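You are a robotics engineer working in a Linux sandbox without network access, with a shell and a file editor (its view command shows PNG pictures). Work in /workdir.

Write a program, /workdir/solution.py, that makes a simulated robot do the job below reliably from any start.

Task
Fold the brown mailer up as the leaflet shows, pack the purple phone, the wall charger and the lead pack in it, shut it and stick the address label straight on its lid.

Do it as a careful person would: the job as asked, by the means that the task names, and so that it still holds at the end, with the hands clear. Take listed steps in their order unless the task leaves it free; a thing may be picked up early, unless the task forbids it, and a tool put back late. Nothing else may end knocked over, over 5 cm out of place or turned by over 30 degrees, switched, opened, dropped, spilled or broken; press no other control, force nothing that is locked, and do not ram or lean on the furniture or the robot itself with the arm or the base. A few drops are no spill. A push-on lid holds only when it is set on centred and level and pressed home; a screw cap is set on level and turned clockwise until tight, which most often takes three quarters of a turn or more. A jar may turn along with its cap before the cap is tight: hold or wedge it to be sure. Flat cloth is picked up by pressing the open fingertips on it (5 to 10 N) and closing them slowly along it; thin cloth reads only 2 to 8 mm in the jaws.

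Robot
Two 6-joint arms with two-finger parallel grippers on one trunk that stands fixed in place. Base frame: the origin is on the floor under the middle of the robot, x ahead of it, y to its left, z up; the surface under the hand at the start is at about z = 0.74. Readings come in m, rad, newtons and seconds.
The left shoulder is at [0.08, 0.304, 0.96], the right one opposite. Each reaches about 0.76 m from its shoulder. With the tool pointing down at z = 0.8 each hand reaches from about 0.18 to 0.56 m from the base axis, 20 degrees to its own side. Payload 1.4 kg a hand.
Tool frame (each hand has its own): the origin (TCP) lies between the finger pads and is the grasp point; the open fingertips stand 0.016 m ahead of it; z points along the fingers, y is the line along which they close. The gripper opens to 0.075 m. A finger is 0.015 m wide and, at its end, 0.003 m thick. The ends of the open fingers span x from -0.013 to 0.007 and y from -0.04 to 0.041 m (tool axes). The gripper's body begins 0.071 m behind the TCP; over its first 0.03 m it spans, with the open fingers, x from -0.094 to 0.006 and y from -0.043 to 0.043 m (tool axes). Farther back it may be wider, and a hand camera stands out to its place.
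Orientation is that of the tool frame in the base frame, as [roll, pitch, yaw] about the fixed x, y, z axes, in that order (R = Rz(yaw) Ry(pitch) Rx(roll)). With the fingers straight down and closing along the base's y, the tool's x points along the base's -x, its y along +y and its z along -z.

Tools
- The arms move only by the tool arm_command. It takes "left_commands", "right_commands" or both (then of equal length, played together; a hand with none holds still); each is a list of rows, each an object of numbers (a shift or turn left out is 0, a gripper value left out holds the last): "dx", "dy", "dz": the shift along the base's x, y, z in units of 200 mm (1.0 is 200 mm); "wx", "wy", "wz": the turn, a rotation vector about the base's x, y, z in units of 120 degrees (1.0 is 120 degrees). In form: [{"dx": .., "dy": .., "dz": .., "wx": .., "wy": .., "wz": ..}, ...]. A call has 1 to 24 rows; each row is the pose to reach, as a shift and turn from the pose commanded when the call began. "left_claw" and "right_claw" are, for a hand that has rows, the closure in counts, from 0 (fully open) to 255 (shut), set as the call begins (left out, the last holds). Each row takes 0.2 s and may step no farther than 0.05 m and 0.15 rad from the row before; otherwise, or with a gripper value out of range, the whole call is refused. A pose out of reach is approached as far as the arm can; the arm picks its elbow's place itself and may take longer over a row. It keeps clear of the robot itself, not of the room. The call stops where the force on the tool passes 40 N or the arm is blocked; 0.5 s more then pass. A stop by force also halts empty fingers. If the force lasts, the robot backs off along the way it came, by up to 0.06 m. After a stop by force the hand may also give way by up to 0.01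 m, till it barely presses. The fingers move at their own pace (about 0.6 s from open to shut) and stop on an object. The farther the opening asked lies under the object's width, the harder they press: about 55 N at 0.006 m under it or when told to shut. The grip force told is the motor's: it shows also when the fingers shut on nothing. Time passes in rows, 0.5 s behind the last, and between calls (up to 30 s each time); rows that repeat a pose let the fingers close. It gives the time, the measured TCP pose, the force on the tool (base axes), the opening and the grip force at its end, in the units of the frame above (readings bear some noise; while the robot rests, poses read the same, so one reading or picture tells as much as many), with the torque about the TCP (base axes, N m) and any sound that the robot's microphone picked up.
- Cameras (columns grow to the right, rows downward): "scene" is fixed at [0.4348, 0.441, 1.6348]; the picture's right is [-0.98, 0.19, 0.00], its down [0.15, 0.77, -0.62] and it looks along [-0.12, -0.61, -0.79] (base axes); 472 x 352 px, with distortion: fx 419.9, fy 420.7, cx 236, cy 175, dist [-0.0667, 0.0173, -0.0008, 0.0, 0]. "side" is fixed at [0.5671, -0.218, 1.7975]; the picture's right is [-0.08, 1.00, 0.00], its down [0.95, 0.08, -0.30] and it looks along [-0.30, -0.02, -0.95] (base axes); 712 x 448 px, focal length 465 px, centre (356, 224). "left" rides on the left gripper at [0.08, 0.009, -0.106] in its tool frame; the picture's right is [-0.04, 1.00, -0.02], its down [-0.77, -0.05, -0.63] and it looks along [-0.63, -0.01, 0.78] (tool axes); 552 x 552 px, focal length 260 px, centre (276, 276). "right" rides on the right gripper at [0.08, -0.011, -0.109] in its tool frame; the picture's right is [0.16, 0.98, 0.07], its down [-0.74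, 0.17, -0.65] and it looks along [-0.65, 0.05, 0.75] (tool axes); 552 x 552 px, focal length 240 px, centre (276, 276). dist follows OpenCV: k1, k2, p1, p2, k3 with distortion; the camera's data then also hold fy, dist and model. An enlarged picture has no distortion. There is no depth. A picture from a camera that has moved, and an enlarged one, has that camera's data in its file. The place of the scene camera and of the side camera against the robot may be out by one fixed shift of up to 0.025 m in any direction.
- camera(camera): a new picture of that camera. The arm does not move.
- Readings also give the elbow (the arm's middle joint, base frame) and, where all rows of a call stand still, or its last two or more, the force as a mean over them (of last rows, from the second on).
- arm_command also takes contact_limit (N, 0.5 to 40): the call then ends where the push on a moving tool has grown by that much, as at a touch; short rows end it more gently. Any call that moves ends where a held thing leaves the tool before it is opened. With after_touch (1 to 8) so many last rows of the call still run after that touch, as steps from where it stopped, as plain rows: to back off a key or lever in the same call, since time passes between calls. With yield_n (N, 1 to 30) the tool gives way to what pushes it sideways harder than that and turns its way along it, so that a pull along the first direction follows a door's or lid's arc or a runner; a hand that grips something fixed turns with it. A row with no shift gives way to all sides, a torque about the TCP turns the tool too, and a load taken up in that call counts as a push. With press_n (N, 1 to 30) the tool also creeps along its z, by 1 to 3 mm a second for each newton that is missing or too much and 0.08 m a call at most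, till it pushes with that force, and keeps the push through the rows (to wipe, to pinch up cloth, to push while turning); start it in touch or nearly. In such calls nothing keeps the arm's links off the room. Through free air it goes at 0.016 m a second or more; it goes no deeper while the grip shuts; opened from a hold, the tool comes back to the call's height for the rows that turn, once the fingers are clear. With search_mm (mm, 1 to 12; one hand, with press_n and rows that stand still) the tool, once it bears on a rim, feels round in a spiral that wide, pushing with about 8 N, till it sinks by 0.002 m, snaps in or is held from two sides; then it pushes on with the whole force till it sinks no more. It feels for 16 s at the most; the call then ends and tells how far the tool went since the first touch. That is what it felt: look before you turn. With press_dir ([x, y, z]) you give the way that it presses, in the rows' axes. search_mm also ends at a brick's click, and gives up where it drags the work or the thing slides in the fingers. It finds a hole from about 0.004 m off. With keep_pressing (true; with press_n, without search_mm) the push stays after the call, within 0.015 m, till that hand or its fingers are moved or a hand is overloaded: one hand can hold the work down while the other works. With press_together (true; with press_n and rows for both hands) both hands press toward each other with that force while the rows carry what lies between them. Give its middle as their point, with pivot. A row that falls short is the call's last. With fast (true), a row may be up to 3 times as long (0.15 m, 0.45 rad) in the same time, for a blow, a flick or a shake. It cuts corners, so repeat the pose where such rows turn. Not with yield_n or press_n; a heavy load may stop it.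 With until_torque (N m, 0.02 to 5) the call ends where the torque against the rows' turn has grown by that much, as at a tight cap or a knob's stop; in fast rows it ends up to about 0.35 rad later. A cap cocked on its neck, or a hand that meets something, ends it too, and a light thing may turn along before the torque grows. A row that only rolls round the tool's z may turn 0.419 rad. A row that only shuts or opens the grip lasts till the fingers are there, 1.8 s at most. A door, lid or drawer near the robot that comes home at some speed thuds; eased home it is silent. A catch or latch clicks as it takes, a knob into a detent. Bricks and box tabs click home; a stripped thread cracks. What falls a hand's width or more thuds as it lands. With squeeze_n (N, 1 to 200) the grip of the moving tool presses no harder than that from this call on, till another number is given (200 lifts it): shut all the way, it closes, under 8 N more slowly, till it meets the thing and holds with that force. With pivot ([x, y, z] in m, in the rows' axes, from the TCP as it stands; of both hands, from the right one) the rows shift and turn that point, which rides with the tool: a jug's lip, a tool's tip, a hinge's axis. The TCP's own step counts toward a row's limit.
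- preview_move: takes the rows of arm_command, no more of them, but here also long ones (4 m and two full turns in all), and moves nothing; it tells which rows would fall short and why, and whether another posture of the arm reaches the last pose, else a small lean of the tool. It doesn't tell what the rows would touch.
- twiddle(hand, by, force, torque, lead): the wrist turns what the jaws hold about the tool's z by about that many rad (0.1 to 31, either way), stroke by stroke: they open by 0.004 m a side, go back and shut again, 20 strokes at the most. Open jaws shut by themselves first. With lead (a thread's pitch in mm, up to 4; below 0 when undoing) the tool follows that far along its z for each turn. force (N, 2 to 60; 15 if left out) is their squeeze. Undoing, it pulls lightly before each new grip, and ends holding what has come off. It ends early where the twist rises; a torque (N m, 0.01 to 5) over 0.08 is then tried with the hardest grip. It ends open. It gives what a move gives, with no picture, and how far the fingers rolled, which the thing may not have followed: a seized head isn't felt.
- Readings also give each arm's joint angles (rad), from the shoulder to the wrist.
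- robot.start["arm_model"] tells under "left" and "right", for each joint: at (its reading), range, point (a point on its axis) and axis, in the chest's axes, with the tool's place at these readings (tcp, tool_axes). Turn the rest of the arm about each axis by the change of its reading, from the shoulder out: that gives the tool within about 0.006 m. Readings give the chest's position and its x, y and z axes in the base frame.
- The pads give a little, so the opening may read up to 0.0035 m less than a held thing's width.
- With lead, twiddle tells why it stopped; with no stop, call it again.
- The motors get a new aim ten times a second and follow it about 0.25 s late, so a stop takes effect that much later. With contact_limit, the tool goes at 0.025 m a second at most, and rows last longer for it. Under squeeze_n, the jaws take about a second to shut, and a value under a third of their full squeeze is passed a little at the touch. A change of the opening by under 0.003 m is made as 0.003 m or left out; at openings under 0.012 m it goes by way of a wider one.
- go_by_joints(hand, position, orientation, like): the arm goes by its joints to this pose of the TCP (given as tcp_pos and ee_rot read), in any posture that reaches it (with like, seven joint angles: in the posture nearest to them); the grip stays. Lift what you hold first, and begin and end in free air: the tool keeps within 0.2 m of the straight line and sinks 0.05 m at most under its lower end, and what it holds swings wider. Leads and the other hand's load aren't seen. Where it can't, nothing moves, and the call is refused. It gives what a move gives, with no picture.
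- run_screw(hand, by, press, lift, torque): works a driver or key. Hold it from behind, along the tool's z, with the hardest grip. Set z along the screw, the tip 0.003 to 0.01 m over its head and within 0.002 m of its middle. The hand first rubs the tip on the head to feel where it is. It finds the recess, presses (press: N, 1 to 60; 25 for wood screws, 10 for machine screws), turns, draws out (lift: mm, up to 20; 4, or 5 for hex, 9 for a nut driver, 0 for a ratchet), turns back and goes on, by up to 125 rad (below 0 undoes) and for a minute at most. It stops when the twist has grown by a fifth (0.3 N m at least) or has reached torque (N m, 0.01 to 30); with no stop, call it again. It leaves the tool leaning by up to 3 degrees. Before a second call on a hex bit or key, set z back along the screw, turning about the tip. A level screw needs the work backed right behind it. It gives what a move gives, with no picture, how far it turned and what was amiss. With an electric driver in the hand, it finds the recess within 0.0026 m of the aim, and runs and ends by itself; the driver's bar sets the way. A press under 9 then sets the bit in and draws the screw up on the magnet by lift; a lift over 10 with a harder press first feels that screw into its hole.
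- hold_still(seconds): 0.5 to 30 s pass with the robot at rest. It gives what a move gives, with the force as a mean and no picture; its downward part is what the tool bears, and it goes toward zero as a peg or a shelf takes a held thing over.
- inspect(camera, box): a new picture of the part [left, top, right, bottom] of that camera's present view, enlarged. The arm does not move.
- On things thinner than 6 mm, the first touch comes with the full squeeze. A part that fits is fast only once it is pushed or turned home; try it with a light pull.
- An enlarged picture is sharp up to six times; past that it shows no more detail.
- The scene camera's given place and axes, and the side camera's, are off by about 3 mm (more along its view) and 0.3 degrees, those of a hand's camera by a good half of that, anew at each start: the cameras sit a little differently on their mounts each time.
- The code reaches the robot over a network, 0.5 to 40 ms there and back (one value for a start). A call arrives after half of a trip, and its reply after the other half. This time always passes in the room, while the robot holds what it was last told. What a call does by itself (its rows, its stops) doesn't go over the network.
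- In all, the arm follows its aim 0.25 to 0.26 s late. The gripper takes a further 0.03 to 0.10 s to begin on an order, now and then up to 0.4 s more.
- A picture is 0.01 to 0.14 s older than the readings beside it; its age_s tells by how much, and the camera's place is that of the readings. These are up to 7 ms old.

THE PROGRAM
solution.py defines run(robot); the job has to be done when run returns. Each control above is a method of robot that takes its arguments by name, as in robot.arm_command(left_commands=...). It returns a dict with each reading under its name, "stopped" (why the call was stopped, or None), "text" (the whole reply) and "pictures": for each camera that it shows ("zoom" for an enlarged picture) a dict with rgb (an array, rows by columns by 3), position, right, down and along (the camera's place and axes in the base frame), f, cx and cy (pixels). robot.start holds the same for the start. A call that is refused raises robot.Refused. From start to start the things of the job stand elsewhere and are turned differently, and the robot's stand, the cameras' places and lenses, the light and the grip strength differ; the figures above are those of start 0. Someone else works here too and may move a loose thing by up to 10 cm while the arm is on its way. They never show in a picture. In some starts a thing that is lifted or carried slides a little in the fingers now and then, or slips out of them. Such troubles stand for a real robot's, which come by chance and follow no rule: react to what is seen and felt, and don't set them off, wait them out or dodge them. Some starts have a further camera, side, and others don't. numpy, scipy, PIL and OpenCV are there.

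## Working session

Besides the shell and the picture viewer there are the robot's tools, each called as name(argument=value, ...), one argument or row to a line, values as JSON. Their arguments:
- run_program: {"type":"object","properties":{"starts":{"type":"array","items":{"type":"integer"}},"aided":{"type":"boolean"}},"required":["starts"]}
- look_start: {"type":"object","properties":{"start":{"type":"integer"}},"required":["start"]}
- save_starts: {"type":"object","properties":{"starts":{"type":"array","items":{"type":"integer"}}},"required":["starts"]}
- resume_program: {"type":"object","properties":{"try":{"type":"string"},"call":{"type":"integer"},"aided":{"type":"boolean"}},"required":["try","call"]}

Start 0 reads:
t: 0.0
left_tcp_pos: [0.311, 0.3681, 0.9533]
left_ee_rot: [3.133, -0.016, -3.135]
left_contact_force: [0.5, -0.7, 0.0]
left_moment: [0.03, -0.03, -0.02]
left_finger_gap: 0.075
left_grasp_force: 0.0
left_joint angles: [-0.222, 0.136, 0.0, 1.789, 1.23, 1.581, -0.215]
left_elbow: [0.114, 0.3121, 1.222]
right_tcp_pos: [0.2616, -0.294, 0.9749]
right_ee_rot: [3.129, 0.002, -3.136]
right_contact_force: [1.5, -0.2, 0.2]
right_moment: [0.01, 0.01, -0.03]
right_finger_gap: 0.075
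right_grasp_force: 0.1
right_joint angles: [0.017, -0.101, 0.0, 1.943, 1.3, 1.559, 0.012]
right_elbow: [0.0531, -0.3, 1.223]
chest position: [-0.0003, 0.0001, 0.9601]
chest axes: [[1.0, 0.0, 0.0], [0.0, 1.0, 0.0], [0.0, 0.0, 1.0]]
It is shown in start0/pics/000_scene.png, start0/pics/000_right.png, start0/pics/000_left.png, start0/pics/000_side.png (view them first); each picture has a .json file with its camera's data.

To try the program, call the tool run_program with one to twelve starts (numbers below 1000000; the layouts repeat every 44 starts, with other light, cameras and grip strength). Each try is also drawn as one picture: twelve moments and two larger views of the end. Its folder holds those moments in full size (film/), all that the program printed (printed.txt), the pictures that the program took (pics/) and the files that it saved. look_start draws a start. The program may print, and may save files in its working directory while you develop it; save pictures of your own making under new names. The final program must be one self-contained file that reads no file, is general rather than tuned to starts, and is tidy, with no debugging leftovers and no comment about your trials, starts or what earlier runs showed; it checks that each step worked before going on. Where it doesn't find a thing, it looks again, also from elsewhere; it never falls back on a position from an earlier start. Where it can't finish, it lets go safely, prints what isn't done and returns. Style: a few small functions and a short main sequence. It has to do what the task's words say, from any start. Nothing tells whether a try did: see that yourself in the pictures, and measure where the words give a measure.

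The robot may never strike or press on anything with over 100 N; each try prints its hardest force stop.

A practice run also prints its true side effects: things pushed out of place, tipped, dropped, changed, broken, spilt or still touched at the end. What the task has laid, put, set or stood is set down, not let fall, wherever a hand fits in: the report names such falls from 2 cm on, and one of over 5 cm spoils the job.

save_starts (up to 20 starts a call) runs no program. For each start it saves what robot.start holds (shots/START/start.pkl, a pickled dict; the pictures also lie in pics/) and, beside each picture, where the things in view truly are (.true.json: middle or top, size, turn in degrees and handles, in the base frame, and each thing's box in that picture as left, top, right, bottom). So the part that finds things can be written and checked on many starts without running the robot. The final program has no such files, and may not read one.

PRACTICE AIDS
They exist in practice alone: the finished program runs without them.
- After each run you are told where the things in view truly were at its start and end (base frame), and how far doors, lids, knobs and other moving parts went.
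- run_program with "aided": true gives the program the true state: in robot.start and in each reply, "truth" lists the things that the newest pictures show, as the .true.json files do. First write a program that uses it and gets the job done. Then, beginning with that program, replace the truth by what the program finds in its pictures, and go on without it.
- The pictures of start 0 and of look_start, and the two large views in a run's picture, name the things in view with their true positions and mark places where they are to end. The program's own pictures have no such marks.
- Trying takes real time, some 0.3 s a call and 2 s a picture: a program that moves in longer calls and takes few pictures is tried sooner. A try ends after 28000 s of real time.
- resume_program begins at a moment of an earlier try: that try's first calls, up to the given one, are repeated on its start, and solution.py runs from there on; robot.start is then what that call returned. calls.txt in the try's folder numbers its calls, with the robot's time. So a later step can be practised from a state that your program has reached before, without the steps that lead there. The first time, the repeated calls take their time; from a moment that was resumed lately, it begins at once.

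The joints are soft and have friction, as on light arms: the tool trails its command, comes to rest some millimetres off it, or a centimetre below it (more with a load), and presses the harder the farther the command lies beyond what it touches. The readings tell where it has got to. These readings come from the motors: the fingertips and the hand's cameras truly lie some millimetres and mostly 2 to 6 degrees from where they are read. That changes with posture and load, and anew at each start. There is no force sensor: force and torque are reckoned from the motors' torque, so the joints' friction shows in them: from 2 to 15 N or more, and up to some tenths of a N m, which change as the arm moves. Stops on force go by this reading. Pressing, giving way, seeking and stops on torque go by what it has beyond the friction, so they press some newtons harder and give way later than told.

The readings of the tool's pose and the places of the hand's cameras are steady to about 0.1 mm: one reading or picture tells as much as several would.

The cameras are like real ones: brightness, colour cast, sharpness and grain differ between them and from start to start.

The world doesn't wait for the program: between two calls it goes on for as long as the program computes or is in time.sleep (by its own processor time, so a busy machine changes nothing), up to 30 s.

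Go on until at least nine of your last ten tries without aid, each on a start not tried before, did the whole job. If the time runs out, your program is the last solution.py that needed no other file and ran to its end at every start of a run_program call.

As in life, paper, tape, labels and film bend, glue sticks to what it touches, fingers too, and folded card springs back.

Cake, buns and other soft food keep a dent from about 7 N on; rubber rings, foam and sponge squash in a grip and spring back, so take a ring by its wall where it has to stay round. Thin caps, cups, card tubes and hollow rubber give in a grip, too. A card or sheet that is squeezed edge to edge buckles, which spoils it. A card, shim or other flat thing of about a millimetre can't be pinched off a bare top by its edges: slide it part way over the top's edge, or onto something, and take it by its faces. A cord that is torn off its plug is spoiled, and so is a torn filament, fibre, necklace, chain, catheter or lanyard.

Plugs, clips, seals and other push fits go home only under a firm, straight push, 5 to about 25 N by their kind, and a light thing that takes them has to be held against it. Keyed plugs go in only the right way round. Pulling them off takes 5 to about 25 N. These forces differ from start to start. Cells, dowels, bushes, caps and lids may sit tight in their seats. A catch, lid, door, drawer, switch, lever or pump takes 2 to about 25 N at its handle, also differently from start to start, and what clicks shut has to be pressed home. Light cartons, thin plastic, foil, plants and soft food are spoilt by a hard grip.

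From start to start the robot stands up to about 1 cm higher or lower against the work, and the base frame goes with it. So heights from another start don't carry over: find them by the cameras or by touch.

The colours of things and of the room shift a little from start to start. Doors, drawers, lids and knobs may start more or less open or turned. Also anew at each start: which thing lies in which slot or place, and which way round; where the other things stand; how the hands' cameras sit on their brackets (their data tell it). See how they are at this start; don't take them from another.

```bash
cd /workdir && ls -laR . | head -50 && cat start0/pics/*.json && nproc && free -g && python3 -c "import numpy, scipy, cv2, PIL; print(numpy.__version__, scipy.__version__, cv2.__version__, PIL.__version__)"
```

```text
.:
total 16
drwxr-xr-x  4 agent agent 4096 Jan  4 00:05 .
drwxr-xr-x 22 root  root  4096 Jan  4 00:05 ..
drwxr-xr-x  2 agent agent 4096 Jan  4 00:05 pics
drwxr-xr-x  3 agent agent 4096 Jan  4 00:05 start0

./pics:
total 8
drwxr-xr-x 2 agent agent 4096 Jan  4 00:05 .
drwxr-xr-x 4 agent agent 4096 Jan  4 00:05 ..

./start0:
total 12
drwxr-xr-x 3 agent agent 4096 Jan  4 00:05 .
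drwxr-xr-x 4 agent agent 4096 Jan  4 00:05 ..
drwxr-xr-x 2 agent agent 4096 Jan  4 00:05 pics

./start0/pics:
total 1680
drwxr-xr-x 2 agent agent   4096 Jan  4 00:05 .
drwxr-xr-x 3 agent agent   4096 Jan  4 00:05 ..
-rw-r--r-- 1 agent agent    198 Jan  1  1970 000_left.json
-rw-r--r-- 1 agent agent 383251 Jan  1  1970 000_left.png
-rw-r--r-- 1 agent agent    196 Jan  1  1970 000_right.json
-rw-r--r-- 1 agent agent 494642 Jan  1  1970 000_right.png
-rw-r--r-- 1 agent agent    272 Jan  1  1970 000_scene.json
-rw-r--r-- 1 agent agent 267958 Jan  1  1970 000_scene.png
-rw-r--r-- 1 agent agent    197 Jan  1  1970 000_side.json
-rw-r--r-- 1 agent agent 544302 Jan  1  1970 000_side.png
{"position": [0.2331, 0.3761, 1.0616], "right": [0.0345, 0.9989, 0.0313], "down": [0.7849, -0.0464, 0.6179], "along": [0.6186, 0.0033, -0.7857], "f": 260.3, "cx": 276.0, "cy": 276.0, "age_s": 0.039}{"position": [0.1817, -0.3083, 1.083], "right": [-0.165, 0.9845, -0.0603], "down": [0.737, 0.1637, 0.6558], "along": [0.6554, 0.0638, -0.7525], "f": 239.9, "cx": 276.0, "cy": 276.0, "age_s": 0.02}{"position": [0.4348, 0.441, 1.6348], "right": [-0.9826, 0.1859, 0.0], "down": [0.146, 0.7716, -0.6191], "along": [-0.1151, -0.6083, -0.7853], "f": 419.9, "cx": 236.0, "cy": 175.0, "fy": 420.7, "dist": [-0.0667, 0.0173, -0.0008, 0.0, 0], "model": "radial", "age_s": 0.045}{"position": [0.5671, -0.218, 1.7975], "right": [-0.0788, 0.9969, 0.0], "down": [0.9511, 0.0752, -0.2997], "along": [-0.2988, -0.0236, -0.954], "f": 465.2, "cx": 356.0, "cy": 224.0, "age_s": 0.032}2
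               total        used        free      shared  buff/cache   available
Mem:               3           0           3           0           0           3
Swap:              0           0           0
2.3.5 1.16.1 4.12.0 12.3.0
```

View /workdir/start0/pics/000_scene.png

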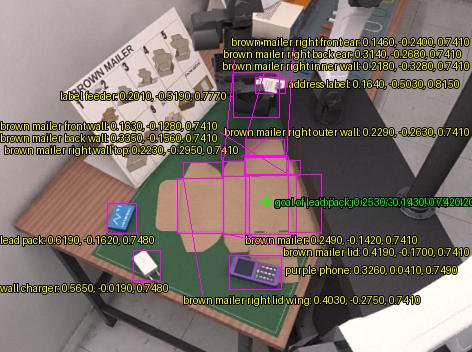

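View /workdir/start0/pics/000_side.png

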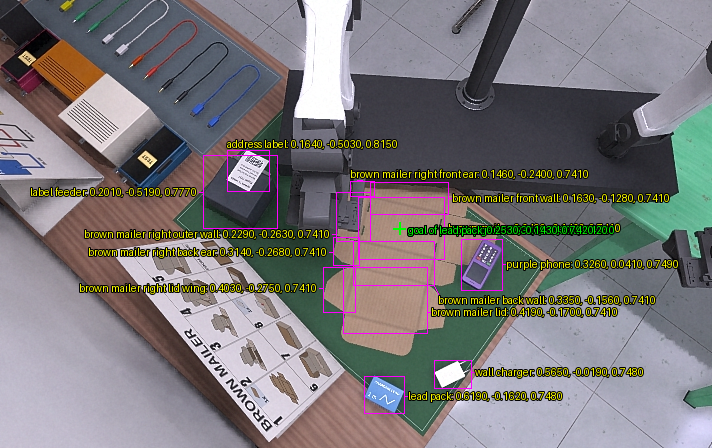

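View /workdir/start0/pics/000_left.png

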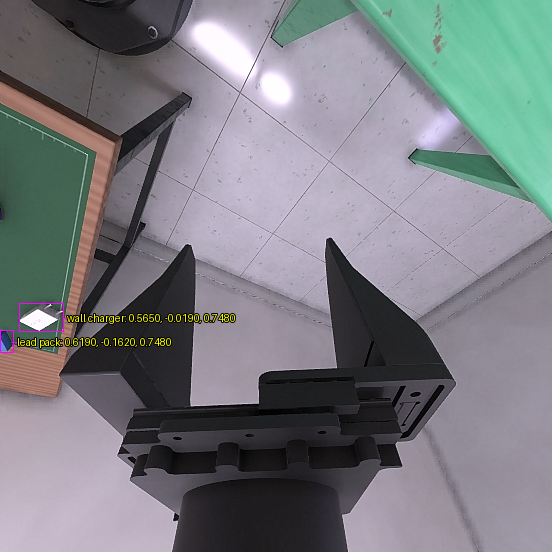

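View /workdir/start0/pics/000_right.png

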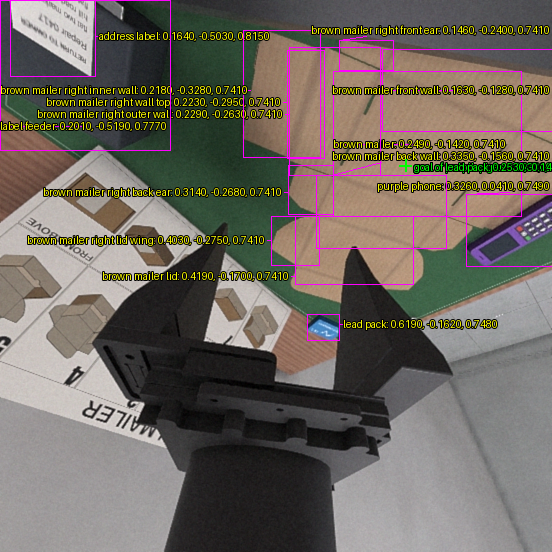

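save_starts(
  starts=[0,1,2,3,4,5,6,7,8,9,10,11,12,13,14,15,16,17,18,19],
)

```text
shots/0: start.pkl, pics/000_scene.true.json, pics/000_right.true.json, pics/000_left.true.json, pics/000_side.true.json
shots/1: start.pkl, pics/000_scene.true.json, pics/000_right.true.json, pics/000_left.true.json, pics/000_side.true.json
shots/2: start.pkl, pics/000_scene.true.json, pics/000_right.true.json, pics/000_left.true.json, pics/000_side.true.json
shots/3: start.pkl, pics/000_scene.true.json, pics/000_right.true.json, pics/000_left.true.json, pics/000_side.true.json
shots/4: start.pkl, pics/000_scene.true.json, pics/000_right.true.json, pics/000_left.true.json, pics/000_side.true.json
shots/5: start.pkl, pics/000_scene.true.json, pics/000_right.true.json, pics/000_left.true.json, pics/000_side.true.json
shots/6: start.pkl, pics/000_scene.true.json, pics/000_right.true.json, pics/000_left.true.json, pics/000_side.true.json
shots/7: start.pkl, pics/000_scene.true.json, pics/000_right.true.json, pics/000_left.true.json, pics/000_side.true.json
shots/8: start.pkl, pics/000_scene.true.json, pics/000_right.true.json, pics/000_left.true.json, pics/000_side.true.json
shots/9: start.pkl, pics/000_scene.true.json, pics/000_right.true.json, pics/000_left.true.json, pics/000_side.true.json
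shots/10: start.pkl, pics/000_scene.true.json, pics/000_right.true.json, pics/000_left.true.json, pics/000_side.true.json
shots/11: start.pkl, pics/000_scene.true.json, pics/000_right.true.json, pics/000_left.true.json, pics/000_side.true.json
shots/12: start.pkl, pics/000_scene.true.json, pics/000_right.true.json, pics/000_left.true.json, pics/000_side.true.json
shots/13: start.pkl, pics/000_scene.true.json, pics/000_right.true.json, pics/000_left.true.json, pics/000_side.true.json
shots/14: start.pkl, pics/000_scene.true.json, pics/000_right.true.json, pics/000_left.true.json, pics/000_side.true.json
shots/15: start.pkl, pics/000_scene.true.json, pics/000_right.true.json, pics/000_left.true.json, pics/000_side.true.json
shots/16: start.pkl, pics/000_scene.true.json, pics/000_right.true.json, pics/000_left.true.json, pics/000_side.true.json
shots/17: start.pkl, pics/000_scene.true.json, pics/000_right.true.json, pics/000_left.true.json, pics/000_side.true.json
shots/18: start.pkl, pics/000_scene.true.json, pics/000_right.true.json, pics/000_left.true.json, pics/000_side.true.json
shots/19: start.pkl, pics/000_scene.true.json, pics/000_right.true.json, pics/000_left.true.json, pics/000_side.true.json
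```

```bash
cd /workdir && ls -R shots | head -40; cat shots/0/pics/*side.true.json
```

```text
shots:
0
1
10
11
12
13
14
15
16
17
18
19
2
3
4
5
6
7
8
9

shots/0:
pics
start.pkl

shots/0/pics:
000_left.json
000_left.png
000_left.true.json
000_right.json
000_right.png
000_right.true.json
000_scene.json
000_scene.png
000_scene.true.json
000_side.json
000_side.png
000_side.true.json

{"time_s": 0.0, "things": [{"name": "brown mailer", "centre": [0.249, -0.142, 0.741], "size": [0.181, 0.112, 0.002], "yaw": -99.0, "tilt": 0, "foot_top_z": [0.74, 0.742], "box": [358, 197, 444, 259]}, {"name": "purple phone", "centre": [0.326, 0.041, 0.749], "size": [0.048, 0.112, 0.015], "yaw": -117.0, "tilt": 0, "foot_top_z": [0.742, 0.757], "box": [461, 239, 502, 290]}, {"name": "brown mailer inside", "top": [0.253, -0.143, 0.742], "size": [0.142, 0.086], "yaw": -99.0}, {"name": "wall charger", "centre": [0.565, -0.019, 0.748], "size": [0.074, 0.034, 0.016], "yaw": 119.0, "tilt": 0, "foot_top_z": [0.74, 0.756], "box": [434, 360, 471, 388]}, {"name": "lead pack", "centre": [0.619, -0.162, 0.748], "size": [0.07, 0.048, 0.016], "yaw": 68.0, "tilt": 0, "foot_top_z": [0.74, 0.756], "box": [364, 376, 404, 413]}, {"name": "address label", "centre": [0.164, -0.503, 0.815], "size": [0.06, 0.085, 0.0], "yaw": -114.0, "tilt": 0, "foot_top_z": [0.814, 0.815], "box": [227, 150, 269, 191]}, {"name": "brown mailer right wall top", "centre": [0.223, -0.295, 0.741], "moves": "turns", "axis": [-0.99, 0.16, 0.0], "pivot": [0.224, -0.293, 0.741], "now": -0.0, "shut_open": [90.0, 0.0]}, {"name": "brown mailer right outer wall", "centre": [0.229, -0.263, 0.741], "moves": "turns", "axis": [-0.99, 0.16, 0.0], "pivot": [0.234, -0.232, 0.741], "now": -0.0, "shut_open": [90.0, 0.0], "box": [336, 192, 370, 241]}, {"name":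 "brown mailer right inner wall", "centre": [0.218, -0.328, 0.741], "handles": [[0.214, -0.35, 0.741]], "moves": "turns", "axis": [-0.99, 0.16, 0.0], "pivot": [0.223, -0.298, 0.741], "now": -0.0, "shut_open": [90.0, 0.0]}, {"name": "brown mailer right back ear", "centre": [0.314, -0.268, 0.741], "handles": [[0.308, -0.286, 0.741]], "moves": "turns", "axis": [-0.99, 0.16, 0.0], "pivot": [0.321, -0.244, 0.741], "now": 0.0, "shut_open": [90.0, 0.0], "box": [333, 237, 359, 265]}, {"name": "brown mailer right front ear", "centre": [0.146, -0.24, 0.741], "handles": [[0.147, -0.26, 0.741]], "moves": "turns", "axis": [-0.99, 0.16, 0.0], "pivot": [0.148, -0.215, 0.741], "now": -0.0, "shut_open": [90.0, 0.0], "box": [350, 181, 374, 196]}, {"name": "brown mailer right lid wing", "centre": [0.403, -0.275, 0.741], "handles": [[0.411, -0.299, 0.741]], "moves": "turns", "axis": [-0.99, 0.16, 0.0], "pivot": [0.405, -0.252, 0.741], "now": 0.0, "shut_open": [90.0, 0.0], "box": [323, 267, 355, 312]}, {"name": "brown mailer back wall", "centre": [0.335, -0.156, 0.741], "moves": "turns", "axis": [-0.16, -0.99, 0.0], "pivot": [0.304, -0.151, 0.741], "now": 0.0, "shut_open": [90.0, 0.0], "box": [353, 241, 434, 285]}, {"name": "brown mailer front wall", "centre": [0.163, -0.128, 0.741], "moves": "turns", "axis": [0.16, 0.99, 0.0], "pivot": [0.193, -0.133, 0.741], "now": -0.0, "shut_open": [90.0, 0.0], "box": [370, 182, 448, 214]}, {"name": "label feeder", "centre": [0.201, -0.519, 0.777], "size": [0.12, 0.118, 0.075], "yaw": -114.0, "tilt": 0, "foot_top_z": [0.74, 0.815], "box": [203, 155, 277, 228]}, {"name": "brown mailer lid", "centre": [0.419, -0.17, 0.741], "moves": "turns", "axis": [-0.16, -0.99, 0.0], "pivot": [0.365, -0.162, 0.741], "now": -0.0, "shut_open": [90.0, 0.0], "box": [343, 267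, 427, 333]}]}
```

```bash
cd /workdir && cat > /tmp/t.py <<'E'
import json,glob,pickle
for s in range(20):
    d={}
    for f in sorted(glob.glob(f'shots/{s}/pics/*.true.json')):
        for t in json.load(open(f))['things']:
            d.setdefault(t['name'],t)
    st=pickle.load(open(f'shots/{s}/start.pkl','rb'))
    print('==',s,list(st['pictures']), st['left_tcp_pos'], st['right_tcp_pos'])
    for n,t in d.items():
        if 'size' in t: print('  ',n,t.get('centre',t.get('top')),t['size'],t['yaw'])
    if s==0:
        print(st.keys()); print(st['arm_model']); print(st['text'])
    print([n for n in d if 'size' not in d[n]])
E
python3 /tmp/t.py
```

```text
== 0 ['scene', 'right', 'left', 'side'] [0.311, 0.3681, 0.9533] [0.2616, -0.294, 0.9749]
   brown mailer [0.249, -0.142, 0.741] [0.181, 0.112, 0.002] -99.0
   purple phone [0.326, 0.041, 0.749] [0.048, 0.112, 0.015] -117.0
   brown mailer inside [0.253, -0.143, 0.742] [0.142, 0.086] -99.0
   wall charger [0.565, -0.019, 0.748] [0.074, 0.034, 0.016] 119.0
   lead pack [0.619, -0.162, 0.748] [0.07, 0.048, 0.016] 68.0
   address label [0.164, -0.503, 0.815] [0.06, 0.085, 0.0] -114.0
   label feeder [0.201, -0.519, 0.777] [0.12, 0.118, 0.075] -114.0
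dict_keys(['stopped', 'text', 't', 'left_tcp_pos', 'left_ee_rot', 'left_contact_force', 'left_moment', 'left_finger_gap', 'left_grasp_force', 'left_joint angles', 'left_elbow', 'right_tcp_pos', 'right_ee_rot', 'right_contact_force', 'right_moment', 'right_finger_gap', 'right_grasp_force', 'right_joint angles', 'right_elbow', 'chest position', 'chest axes', 'pictures', 'arm_model'])
{'left': {'at': [-0.22148, 0.13614, 0.0, 1.78949, 1.23011, 1.58197, -0.2138], 'range': [[-2.58309, 3.01942], [-1.53589, 2.05949], [0.0, 0.0], [0.03491, 3.05433], [-1.53589, 1.53589], [0.03491, 3.10669], [-2.05949, 2.05949]], 'point': [[0.06, 0.3, -0.0409], [0.0795, 0.3044, 0.0], [0.0795, 0.3044, 0.0], [0.1145, 0.3122, 0.2616], [0.3589, 0.3673, 0.2327], [0.3964, 0.3758, 0.1582], [0.3573, 0.3674, 0.1234]], 'axis': [[0.0, 0.0, -1.0], [-0.2197, 0.9756, 0.0], [0.0, 0.0, 0.0], [-0.2197, 0.9756, 0.0], [-0.2197, 0.9756, 0.0], [0.9755, 0.2197, -0.014], [0.0161, -0.0077, 0.9998]], 'slides': [False, False, False, False, False, False, False], 'tcp': [0.3112, 0.3681, -0.0068], 'tool_axes': [[-0.9998, -0.0076, 0.0161], [-0.0075, 0.9999, 0.0079], [-0.0161, 0.0077, -0.9998]]}, 'right': {'at': [0.01763, -0.1021, 0.0, 1.94168, 1.30044, 1.55928, 0.01309], 'range': [[-2.58309, 3.01942], [-1.53589, 2.05949], [0.0, 0.0], [0.03491, 3.05433], [-1.53589, 1.53589], [0.03491, 3.10669], [-2.05949, 2.05949]], 'point': [[0.06, -0.3, -0.0409], [0.08, -0.2996, 0.0], [0.08, -0.2996, 0.0], [0.0531, -0.3001, 0.2626], [0.3052, -0.2957, 0.2554], [0.3448, -0.295, 0.1815], [0.3054, -0.2953, 0.1461]], 'axis': [[0.0, 0.0, 1.0], [-0.0176, 0.9998, 0.0], [0.0, 0.0, 0.0], [-0.0176, 0.9998, 0.0], [-0.0176, 0.9998, 0.0], [-0.9998, -0.0176, -0.0016], [0.0014, 0.0115, -0.9999]], 'slides': [False, False, False, False, False, False, False], 'tcp':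 [0.2616, -0.294, 0.015], 'tool_axes': [[-1.0, -0.0046, -0.0014], [-0.0046, 0.9999, 0.0115], [0.0014, 0.0115, -0.9999]]}}
t: 0.0
left_tcp_pos: [0.311, 0.3681, 0.9533]
left_ee_rot: [3.133, -0.016, -3.135]
left_contact_force: [0.5, -0.7, 0.0]
left_moment: [0.03, -0.03, -0.02]
left_finger_gap: 0.075
left_grasp_force: 0.0
left_joint angles: [-0.222, 0.136, 0.0, 1.789, 1.23, 1.581, -0.215]
left_elbow: [0.114, 0.3121, 1.222]
right_tcp_pos: [0.2616, -0.294, 0.9749]
right_ee_rot: [3.129, 0.002, -3.136]
right_contact_force: [1.5, -0.2, 0.2]
right_moment: [0.01, 0.01, -0.03]
right_finger_gap: 0.075
right_grasp_force: 0.1
right_joint angles: [0.017, -0.101, 0.0, 1.943, 1.3, 1.559, 0.012]
right_elbow: [0.0531, -0.3, 1.223]
chest position: [-0.0003, 0.0001, 0.9601]
chest axes: [[1.0, 0.0, 0.0], [0.0, 1.0, 0.0], [0.0, 0.0, 1.0]]
['brown mailer right wall top', 'brown mailer right outer wall', 'brown mailer right inner wall', 'brown mailer right back ear', 'brown mailer right front ear', 'brown mailer right lid wing', 'brown mailer back wall', 'brown mailer front wall', 'brown mailer lid']
== 1 ['scene', 'right', 'left', 'side'] [0.3186, 0.2334, 1.0196] [0.2685, -0.0262, 0.9925]
   brown mailer [0.315, 0.036, 0.747] [0.181, 0.112, 0.002] -91.0
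   purple phone [0.376, 0.336, 0.754] [0.048, 0.112, 0.015] 58.0
   brown mailer inside [0.319, 0.036, 0.748] [0.142, 0.086] -91.0
   wall charger [0.566, 0.234, 0.754] [0.074, 0.034, 0.016] -128.0
   lead pack [0.496, 0.357, 0.754] [0.07, 0.048, 0.016] 136.0
   address label [0.469, -0.295, 0.821] [0.06, 0.085, 0.0] -100.0
['brown mailer right front ear', 'brown mailer front wall', 'brown mailer right outer wall', 'brown mailer right wall top', 'brown mailer left inner wall', 'brown mailer left wall top', 'brown mailer right inner wall', 'brown mailer left outer wall', 'brown mailer right back ear', 'brown mailer back wall']
== 2 ['scene', 'right', 'left', 'side'] [0.3027, 0.3889, 0.9589] [0.304, -0.2507, 0.9605]
   brown mailer [0.379, -0.238, 0.748] [0.181, 0.112, 0.002] 95.0
   purple phone [0.589, -0.012, 0.754] [0.048, 0.112, 0.015] -70.0
   brown mailer inside [0.375, -0.238, 0.749] [0.142, 0.086] 95.0
   wall charger [0.444, 0.086, 0.755] [0.074, 0.034, 0.016] -133.0
   lead pack [0.618, 0.102, 0.755] [0.07, 0.048, 0.016] 90.0
   address label [0.372, -0.549, 0.822] [0.06, 0.085, 0.0] -76.0
['brown mailer back wall', 'brown mailer lid', 'brown mailer left back ear', 'brown mailer right back ear', 'brown mailer left outer wall', 'brown mailer left lid wing', 'brown mailer right lid wing', 'brown mailer right outer wall', 'brown mailer front wall', 'brown mailer left wall top']
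== 3 ['scene', 'right', 'left', 'side'] [0.284, 0.433, 0.9939] [0.3309, -0.2133, 0.9528]
   brown mailer [0.36, -0.096, 0.739] [0.181, 0.112, 0.002] -113.0
   purple phone [0.29, 0.134, 0.746] [0.048, 0.112, 0.015] 143.0
   brown mailer inside [0.364, -0.097, 0.74] [0.142, 0.086] -113.0
   wall charger [0.428, 0.108, 0.748] [0.074, 0.034, 0.016] 56.0
   lead pack [0.602, 0.098, 0.746] [0.07, 0.048, 0.016] 0.0
   address label [0.411, -0.442, 0.813] [0.06, 0.085, 0.0] -115.0
   label feeder [0.448, -0.459, 0.776] [0.12, 0.118, 0.075] -115.0
['brown mailer right outer wall', 'brown mailer right wall top', 'brown mailer right back ear', 'brown mailer right inner wall', 'brown mailer right front ear', 'brown mailer back wall', 'brown mailer right lid wing', 'brown mailer front wall', 'brown mailer lid']
== 4 ['scene', 'right', 'left', 'side'] [0.301, 0.5502, 0.9565] [0.3454, -0.4906, 0.957]
   brown mailer [0.408, -0.012, 0.743] [0.181, 0.112, 0.002] -110.0
   purple phone [0.622, 0.203, 0.75] [0.048, 0.112, 0.015] -127.0
   brown mailer inside [0.412, -0.013, 0.744] [0.142, 0.086] -110.0
   wall charger [0.33, 0.228, 0.75] [0.074, 0.034, 0.016] -94.0
   lead pack [0.555, 0.292, 0.75] [0.07, 0.048, 0.016] -172.0
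   address label [0.488, -0.35, 0.817] [0.06, 0.085, 0.0] -110.0
   blue phone plug [0.396, -0.473, 0.746] [0.013, 0.008, 0.042] -95.0
   blue usb plug [0.391, -0.528, 0.747] [0.016, 0.009, 0.046] -95.0
   black banana plug [0.388, -0.586, 0.748] [0.011, 0.011, 0.054] -95.0
   label feeder [0.526, -0.364, 0.78] [0.12, 0.118, 0.075] -110.0
   red banana plug [0.378, -0.701, 0.748] [0.011, 0.011, 0.054] -95.0
['blue lead', 'black lead', 'brown mailer right inner wall', 'brown mailer right wall top']
== 5 ['scene', 'right', 'left', 'side'] [0.3547, 0.2299, 0.9758] [0.2596, -0.0735, 0.9743]
   brown mailer [0.248, -0.024, 0.737] [0.181, 0.112, 0.002] -93.0
   purple phone [0.413, 0.185, 0.743] [0.048, 0.112, 0.015] 92.0
   brown mailer inside [0.252, -0.025, 0.738] [0.142, 0.086] -93.0
   wall charger [0.442, 0.327, 0.744] [0.074, 0.034, 0.016] -63.0
   lead pack [0.31, 0.298, 0.744] [0.07, 0.048, 0.016] 178.0
   address label [0.502, -0.301, 0.811] [0.06, 0.085, 0.0] -116.0
['brown mailer right outer wall', 'brown mailer back wall', 'brown mailer front wall', 'brown mailer right back ear', 'brown mailer left inner wall', 'brown mailer right wall top', 'brown mailer right front ear', 'brown mailer left wall top', 'brown mailer left back ear', 'brown mailer right inner wall']
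== 6 ['scene', 'right', 'left', 'side'] [0.3298, 0.2187, 0.9484] [0.3147, -0.1045, 0.9496]
   brown mailer [0.387, 0.046, 0.736] [0.181, 0.112, 0.002] -108.0
   purple phone [0.292, 0.263, 0.742] [0.048, 0.112, 0.015] -26.0
   brown mailer inside [0.391, 0.045, 0.737] [0.142, 0.086] -108.0
   wall charger [0.483, 0.192, 0.745] [0.074, 0.034, 0.016] -176.0
   lead pack [0.615, 0.087, 0.745] [0.07, 0.048, 0.016] -138.0
   address label [0.483, -0.389, 0.81] [0.06, 0.085, 0.0] -126.0
['brown mailer right wall top', 'brown mailer right inner wall', 'brown mailer left front ear', 'brown mailer right outer wall', 'brown mailer right front ear', 'brown mailer left wall top', 'brown mailer left outer wall', 'brown mailer left inner wall', 'brown mailer right back ear', 'brown mailer front wall']
== 7 ['scene', 'right', 'left', 'side'] [0.2728, 0.4484, 1.0152] [0.3497, -0.1801, 0.9516]
   brown mailer [0.385, -0.092, 0.738] [0.181, 0.112, 0.002] -91.0
   purple phone [0.362, 0.224, 0.744] [0.048, 0.112, 0.015] 97.0
   brown mailer inside [0.389, -0.092, 0.739] [0.142, 0.086] -91.0
   wall charger [0.707, 0.032, 0.745] [0.074, 0.034, 0.016] -99.0
   lead pack [0.519, 0.148, 0.745] [0.07, 0.048, 0.016] 118.0
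   address label [0.582, -0.344, 0.812] [0.06, 0.085, 0.0] -99.0
['brown mailer right outer wall', 'brown mailer right front ear', 'brown mailer right wall top', 'brown mailer front wall', 'brown mailer right inner wall', 'brown mailer right back ear', 'brown mailer back wall', 'brown mailer left front ear', 'brown mailer right lid wing', 'brown mailer left outer wall']
== 8 ['scene', 'right', 'left', 'side'] [0.3196, 0.2801, 0.954] [0.3228, -0.079, 0.9555]
   brown mailer [0.348, 0.012, 0.742] [0.181, 0.112, 0.002] -94.0
   purple phone [0.371, 0.291, 0.748] [0.048, 0.112, 0.015] -109.0
   brown mailer inside [0.352, 0.012, 0.743] [0.142, 0.086] -94.0
   wall charger [0.516, 0.341, 0.749] [0.074, 0.034, 0.016] 119.0
   lead pack [0.557, 0.213, 0.749] [0.07, 0.048, 0.016] -151.0
   address label [0.443, -0.209, 0.816] [0.06, 0.085, 0.0] -110.0
['brown mailer right outer wall', 'brown mailer right wall top', 'brown mailer right front ear', 'brown mailer right inner wall', 'brown mailer left inner wall', 'brown mailer right back ear', 'brown mailer left wall top', 'brown mailer front wall', 'brown mailer back wall', 'brown mailer left outer wall']
== 9 ['scene', 'right', 'left', 'side'] [0.2943, 0.1595, 0.9972] [0.3216, -0.0858, 0.9458]
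   brown mailer [0.357, 0.018, 0.732] [0.181, 0.112, 0.002] -107.0
   purple phone [0.411, 0.258, 0.739] [0.048, 0.112, 0.015] -94.0
   brown mailer inside [0.361, 0.017, 0.733] [0.142, 0.086] -107.0
   wall charger [0.671, 0.123, 0.739] [0.074, 0.034, 0.016] 64.0
   lead pack [0.581, 0.159, 0.739] [0.07, 0.048, 0.016] -170.0
   address label [0.462, -0.362, 0.806] [0.06, 0.085, 0.0] -66.0
['brown mailer right outer wall', 'brown mailer right wall top', 'brown mailer right inner wall', 'brown mailer right front ear', 'brown mailer right back ear', 'brown mailer front wall', 'brown mailer back wall', 'brown mailer left front ear', 'brown mailer right lid wing', 'brown mailer left outer wall']
== 10 ['scene', 'right', 'left', 'side'] [0.2763, 0.3178, 0.9502] [0.2686, -0.0188, 0.9521]
   brown mailer [0.32, 0.075, 0.738] [0.181, 0.112, 0.002] -48.0
   purple phone [0.35, 0.418, 0.744] [0.048, 0.112, 0.015] 109.0
   brown mailer inside [0.323, 0.078, 0.739] [0.142, 0.086] -48.0
   wall charger [0.212, 0.356, 0.745] [0.074, 0.034, 0.016] -58.0
   lead pack [0.545, 0.36, 0.745] [0.07, 0.048, 0.016] -84.0
   address label [0.38, -0.252, 0.812] [0.06, 0.085, 0.0] -74.0
['brown mailer front wall', 'brown mailer right front ear', 'brown mailer left back ear', 'brown mailer left lid wing', 'brown mailer left inner wall', 'brown mailer right outer wall', 'brown mailer left wall top', 'brown mailer left front ear', 'brown mailer left outer wall', 'brown mailer right wall top']
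== 11 ['scene', 'right', 'left', 'side'] [0.3141, 0.239, 0.9933] [0.3167, -0.0953, 0.954]
   brown mailer [0.359, 0.011, 0.74] [0.181, 0.112, 0.002] -104.0
   purple phone [0.565, 0.162, 0.746] [0.048, 0.112, 0.015] -110.0
   brown mailer inside [0.363, 0.01, 0.741] [0.142, 0.086] -104.0
   wall charger [0.393, 0.3, 0.747] [0.074, 0.034, 0.016] -59.0
   lead pack [0.562, 0.265, 0.747] [0.07, 0.048, 0.016] -141.0
   address label [0.444, -0.294, 0.814] [0.06, 0.085, 0.0] -117.0
['brown mailer right outer wall', 'brown mailer right wall top', 'brown mailer right front ear', 'brown mailer right inner wall', 'brown mailer right back ear', 'brown mailer front wall', 'brown mailer back wall', 'brown mailer left front ear', 'brown mailer left inner wall', 'brown mailer left wall top']
== 12 ['scene', 'right', 'left', 'side'] [0.3076, 0.3796, 0.9604] [0.2944, -0.2656, 0.9627]
   brown mailer [0.284, -0.283, 0.75] [0.181, 0.112, 0.002] -14.0
   purple phone [0.332, 0.137, 0.757] [0.048, 0.112, 0.015] 32.0
   brown mailer inside [0.285, -0.28, 0.751] [0.142, 0.086] -14.0
   wall charger [0.44, 0.118, 0.757] [0.074, 0.034, 0.016] -126.0
   lead pack [0.549, 0.087, 0.757] [0.07, 0.048, 0.016] -42.0
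   address label [0.398, -0.501, 0.824] [0.06, 0.085, 0.0] -98.0
['brown mailer back wall', 'brown mailer front wall', 'brown mailer right outer wall', 'brown mailer right back ear', 'brown mailer left outer wall', 'brown mailer left back ear', 'brown mailer right front ear', 'brown mailer right wall top', 'brown mailer lid', 'brown mailer left front ear']
== 13 ['scene', 'right', 'left', 'side'] [0.2484, 0.4826, 0.9825] [0.2605, -0.0737, 0.9957]
   brown mailer [0.354, 0.026, 0.745] [0.181, 0.112, 0.002] -102.0
   purple phone [0.264, 0.221, 0.752] [0.048, 0.112, 0.015] -90.0
   brown mailer inside [0.358, 0.025, 0.746] [0.142, 0.086] -102.0
   wall charger [0.579, 0.225, 0.752] [0.074, 0.034, 0.016] -28.0
   lead pack [0.51, 0.142, 0.754] [0.07, 0.048, 0.016] 92.0
   address label [0.239, -0.412, 0.819] [0.06, 0.085, 0.0] -72.0
['brown mailer right front ear', 'brown mailer right outer wall', 'brown mailer right wall top', 'brown mailer right inner wall', 'brown mailer front wall', 'brown mailer right back ear', 'brown mailer back wall', 'brown mailer left front ear', 'brown mailer right lid wing', 'brown mailer left outer wall']
== 14 ['scene', 'right', 'left', 'side'] [0.3586, 0.4732, 0.9481] [0.3254, -0.2219, 0.9483]
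   brown mailer [0.382, -0.116, 0.734] [0.181, 0.112, 0.002] -69.0
   purple phone [0.439, 0.162, 0.741] [0.048, 0.112, 0.015] 2.0
   brown mailer inside [0.386, -0.114, 0.735] [0.142, 0.086] -69.0
   wall charger [0.644, -0.037, 0.743] [0.074, 0.034, 0.016] 0.0
   lead pack [0.552, 0.13, 0.741] [0.07, 0.048, 0.016] -99.0
   address label [0.484, -0.478, 0.808] [0.06, 0.085, 0.0] -77.0
['brown mailer right front ear', 'brown mailer front wall', 'brown mailer right outer wall', 'brown mailer right wall top', 'brown mailer right inner wall', 'brown mailer right back ear', 'brown mailer left front ear', 'brown mailer back wall', 'brown mailer left outer wall', 'brown mailer left wall top']
== 15 ['scene', 'right', 'left', 'side'] [0.3258, 0.2223, 0.946] [0.2701, -0.02, 0.9463]
   brown mailer [0.294, 0.102, 0.733] [0.181, 0.112, 0.002] -98.0
   purple phone [0.369, 0.315, 0.741] [0.048, 0.112, 0.015] 81.0
   brown mailer inside [0.298, 0.101, 0.734] [0.142, 0.086] -98.0
   wall charger [0.594, 0.213, 0.74] [0.074, 0.034, 0.016] -27.0
   lead pack [0.48, 0.25, 0.74] [0.07, 0.048, 0.016] -91.0
   address label [0.402, -0.292, 0.807] [0.06, 0.085, 0.0] -98.0
['brown mailer left outer wall', 'brown mailer right outer wall', 'brown mailer left wall top', 'brown mailer right wall top', 'brown mailer left inner wall', 'brown mailer left back ear', 'brown mailer right inner wall', 'brown mailer right front ear', 'brown mailer right back ear', 'brown mailer left front ear']
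== 16 ['scene', 'right', 'left', 'side'] [0.3535, 0.1768, 0.9494] [0.3229, -0.08, 0.9499]
   brown mailer [0.43, -0.046, 0.736] [0.181, 0.112, 0.002] -129.0
   purple phone [0.489, 0.18, 0.742] [0.048, 0.112, 0.015] -90.0
   brown mailer inside [0.433, -0.048, 0.737] [0.142, 0.086] -129.0
   wall charger [0.45, 0.298, 0.742] [0.074, 0.034, 0.016] 83.0
   lead pack [0.369, 0.274, 0.742] [0.07, 0.048, 0.016] 91.0
   address label [0.555, -0.362, 0.81] [0.06, 0.085, 0.0] -76.0
['brown mailer right front ear', 'brown mailer right outer wall', 'brown mailer right wall top', 'brown mailer right inner wall', 'brown mailer front wall', 'brown mailer left front ear', 'brown mailer right back ear', 'brown mailer back wall', 'brown mailer left outer wall', 'brown mailer left wall top']
== 17 ['scene', 'right', 'left', 'side'] [0.3399, 0.2008, 0.9498] [0.3221, -0.0787, 0.9497]
   brown mailer [0.371, 0.044, 0.736] [0.181, 0.112, 0.002] -80.0
   purple phone [0.529, 0.235, 0.744] [0.048, 0.112, 0.015] 54.0
   brown mailer inside [0.375, 0.045, 0.737] [0.142, 0.086] -80.0
   wall charger [0.369, 0.293, 0.743] [0.074, 0.034, 0.016] 158.0
   lead pack [0.546, 0.323, 0.743] [0.07, 0.048, 0.016] 58.0
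   address label [0.62, -0.244, 0.81] [0.06, 0.085, 0.0] -120.0
['brown mailer right front ear', 'brown mailer left wall top', 'brown mailer left inner wall', 'brown mailer left outer wall', 'brown mailer right outer wall', 'brown mailer right wall top', 'brown mailer left front ear', 'brown mailer left back ear', 'brown mailer front wall', 'brown mailer right inner wall']
== 18 ['scene', 'right', 'left', 'side'] [0.3212, 0.0807, 0.9477] [0.3534, -0.24, 0.9472]
   brown mailer [0.302, -0.148, 0.734] [0.181, 0.112, 0.002] -86.0
   purple phone [0.491, 0.089, 0.74] [0.048, 0.112, 0.015] -121.0
   brown mailer inside [0.306, -0.148, 0.735] [0.142, 0.086] -86.0
   wall charger [0.359, 0.212, 0.741] [0.074, 0.034, 0.016] -44.0
   lead pack [0.525, 0.219, 0.741] [0.07, 0.048, 0.016] 143.0
   address label [0.524, -0.438, 0.808] [0.06, 0.085, 0.0] -47.0
['brown mailer right back ear', 'brown mailer right outer wall', 'brown mailer left inner wall', 'brown mailer right wall top', 'brown mailer left wall top', 'brown mailer right inner wall', 'brown mailer left outer wall', 'brown mailer back wall', 'brown mailer left back ear', 'brown mailer right lid wing']
== 19 ['scene', 'right', 'left', 'side'] [0.2914, 0.2683, 1.0217] [0.2689, -0.0176, 0.9649]
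   brown mailer [0.309, 0.024, 0.75] [0.181, 0.112, 0.002] -78.0
   purple phone [0.239, 0.296, 0.757] [0.048, 0.112, 0.015] 164.0
   brown mailer inside [0.313, 0.025, 0.751] [0.142, 0.086] -78.0
   wall charger [0.534, 0.355, 0.757] [0.074, 0.034, 0.016] 12.0
   lead pack [0.352, 0.325, 0.757] [0.07, 0.048, 0.016] -103.0
   address label [0.48, -0.188, 0.824] [0.06, 0.085, 0.0] -82.0
['brown mailer front wall', 'brown mailer right front ear', 'brown mailer right outer wall', 'brown mailer right wall top', 'brown mailer back wall', 'brown mailer left front ear', 'brown mailer right back ear', 'brown mailer right inner wall', 'brown mailer left outer wall', 'brown mailer left inner wall']
```

save_starts(
  starts=[20,21,22,23,24,25,26,27,28,29,30,31,32,33,34,35,36,37,38,39],
)

```text
shots/20: start.pkl, pics/000_scene.true.json, pics/000_right.true.json, pics/000_left.true.json, pics/000_side.true.json
shots/21: start.pkl, pics/000_scene.true.json, pics/000_right.true.json, pics/000_left.true.json, pics/000_side.true.json
shots/22: start.pkl, pics/000_scene.true.json, pics/000_right.true.json, pics/000_left.true.json, pics/000_side.true.json
shots/23: start.pkl, pics/000_scene.true.json, pics/000_right.true.json, pics/000_left.true.json, pics/000_side.true.json
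shots/24: start.pkl, pics/000_scene.true.json, pics/000_right.true.json, pics/000_left.true.json, pics/000_side.true.json
shots/25: start.pkl, pics/000_scene.true.json, pics/000_right.true.json, pics/000_left.true.json, pics/000_side.true.json
shots/26: start.pkl, pics/000_scene.true.json, pics/000_right.true.json, pics/000_left.true.json, pics/000_side.true.json
shots/27: start.pkl, pics/000_scene.true.json, pics/000_right.true.json, pics/000_left.true.json, pics/000_side.true.json
shots/28: start.pkl, pics/000_scene.true.json, pics/000_right.true.json, pics/000_left.true.json, pics/000_side.true.json
shots/29: start.pkl, pics/000_scene.true.json, pics/000_right.true.json, pics/000_left.true.json, pics/000_side.true.json
shots/30: start.pkl, pics/000_scene.true.json, pics/000_right.true.json, pics/000_left.true.json, pics/000_side.true.json
shots/31: start.pkl, pics/000_scene.true.json, pics/000_right.true.json, pics/000_left.true.json, pics/000_side.true.json
shots/32: start.pkl, pics/000_scene.true.json, pics/000_right.true.json, pics/000_left.true.json, pics/000_side.true.json
shots/33: start.pkl, pics/000_scene.true.json, pics/000_right.true.json, pics/000_left.true.json, pics/000_side.true.json
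shots/34: start.pkl, pics/000_scene.true.json, pics/000_right.true.json, pics/000_left.true.json, pics/000_side.true.json
shots/35: start.pkl, pics/000_scene.true.json, pics/000_right.true.json, pics/000_left.true.json, pics/000_side.true.json
shots/36: start.pkl, pics/000_scene.true.json, pics/000_right.true.json, pics/000_left.true.json, pics/000_side.true.json
shots/37: start.pkl, pics/000_scene.true.json, pics/000_right.true.json, pics/000_left.true.json, pics/000_side.true.json
shots/38: start.pkl, pics/000_scene.true.json, pics/000_right.true.json, pics/000_left.true.json, pics/000_side.true.json
shots/39: start.pkl, pics/000_scene.true.json, pics/000_right.true.json, pics/000_left.true.json, pics/000_side.true.json
```

save_starts(
  starts=[40,41,42,43,44,45,46,47,48,49,50,51,52,53,54,55,56,57,58,59],
)

```text
shots/40: start.pkl, pics/000_scene.true.json, pics/000_right.true.json, pics/000_left.true.json, pics/000_side.true.json
shots/41: start.pkl, pics/000_scene.true.json, pics/000_right.true.json, pics/000_left.true.json, pics/000_side.true.json
shots/42: start.pkl, pics/000_scene.true.json, pics/000_right.true.json, pics/000_left.true.json, pics/000_side.true.json
shots/43: start.pkl, pics/000_scene.true.json, pics/000_right.true.json, pics/000_left.true.json, pics/000_side.true.json
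shots/44: start.pkl, pics/000_scene.true.json, pics/000_right.true.json, pics/000_left.true.json, pics/000_side.true.json
shots/45: start.pkl, pics/000_scene.true.json, pics/000_right.true.json, pics/000_left.true.json, pics/000_side.true.json
shots/46: start.pkl, pics/000_scene.true.json, pics/000_right.true.json, pics/000_left.true.json, pics/000_side.true.json
shots/47: start.pkl, pics/000_scene.true.json, pics/000_right.true.json, pics/000_left.true.json, pics/000_side.true.json
shots/48: start.pkl, pics/000_scene.true.json, pics/000_right.true.json, pics/000_left.true.json, pics/000_side.true.json
shots/49: start.pkl, pics/000_scene.true.json, pics/000_right.true.json, pics/000_left.true.json, pics/000_side.true.json
shots/50: start.pkl, pics/000_scene.true.json, pics/000_right.true.json, pics/000_left.true.json, pics/000_side.true.json
shots/51: start.pkl, pics/000_scene.true.json, pics/000_right.true.json, pics/000_left.true.json, pics/000_side.true.json
shots/52: start.pkl, pics/000_scene.true.json, pics/000_right.true.json, pics/000_left.true.json, pics/000_side.true.json
shots/53: start.pkl, pics/000_scene.true.json, pics/000_right.true.json, pics/000_left.true.json, pics/000_side.true.json
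shots/54: start.pkl, pics/000_scene.true.json, pics/000_right.true.json, pics/000_left.true.json, pics/000_side.true.json
shots/55: start.pkl, pics/000_scene.true.json, pics/000_right.true.json, pics/000_left.true.json, pics/000_side.true.json
shots/56: start.pkl, pics/000_scene.true.json, pics/000_right.true.json, pics/000_left.true.json, pics/000_side.true.json
shots/57: start.pkl, pics/000_scene.true.json, pics/000_right.true.json, pics/000_left.true.json, pics/000_side.true.json
shots/58: start.pkl, pics/000_scene.true.json, pics/000_right.true.json, pics/000_left.true.json, pics/000_side.true.json
shots/59: start.pkl, pics/000_scene.true.json, pics/000_right.true.json, pics/000_left.true.json, pics/000_side.true.json
```

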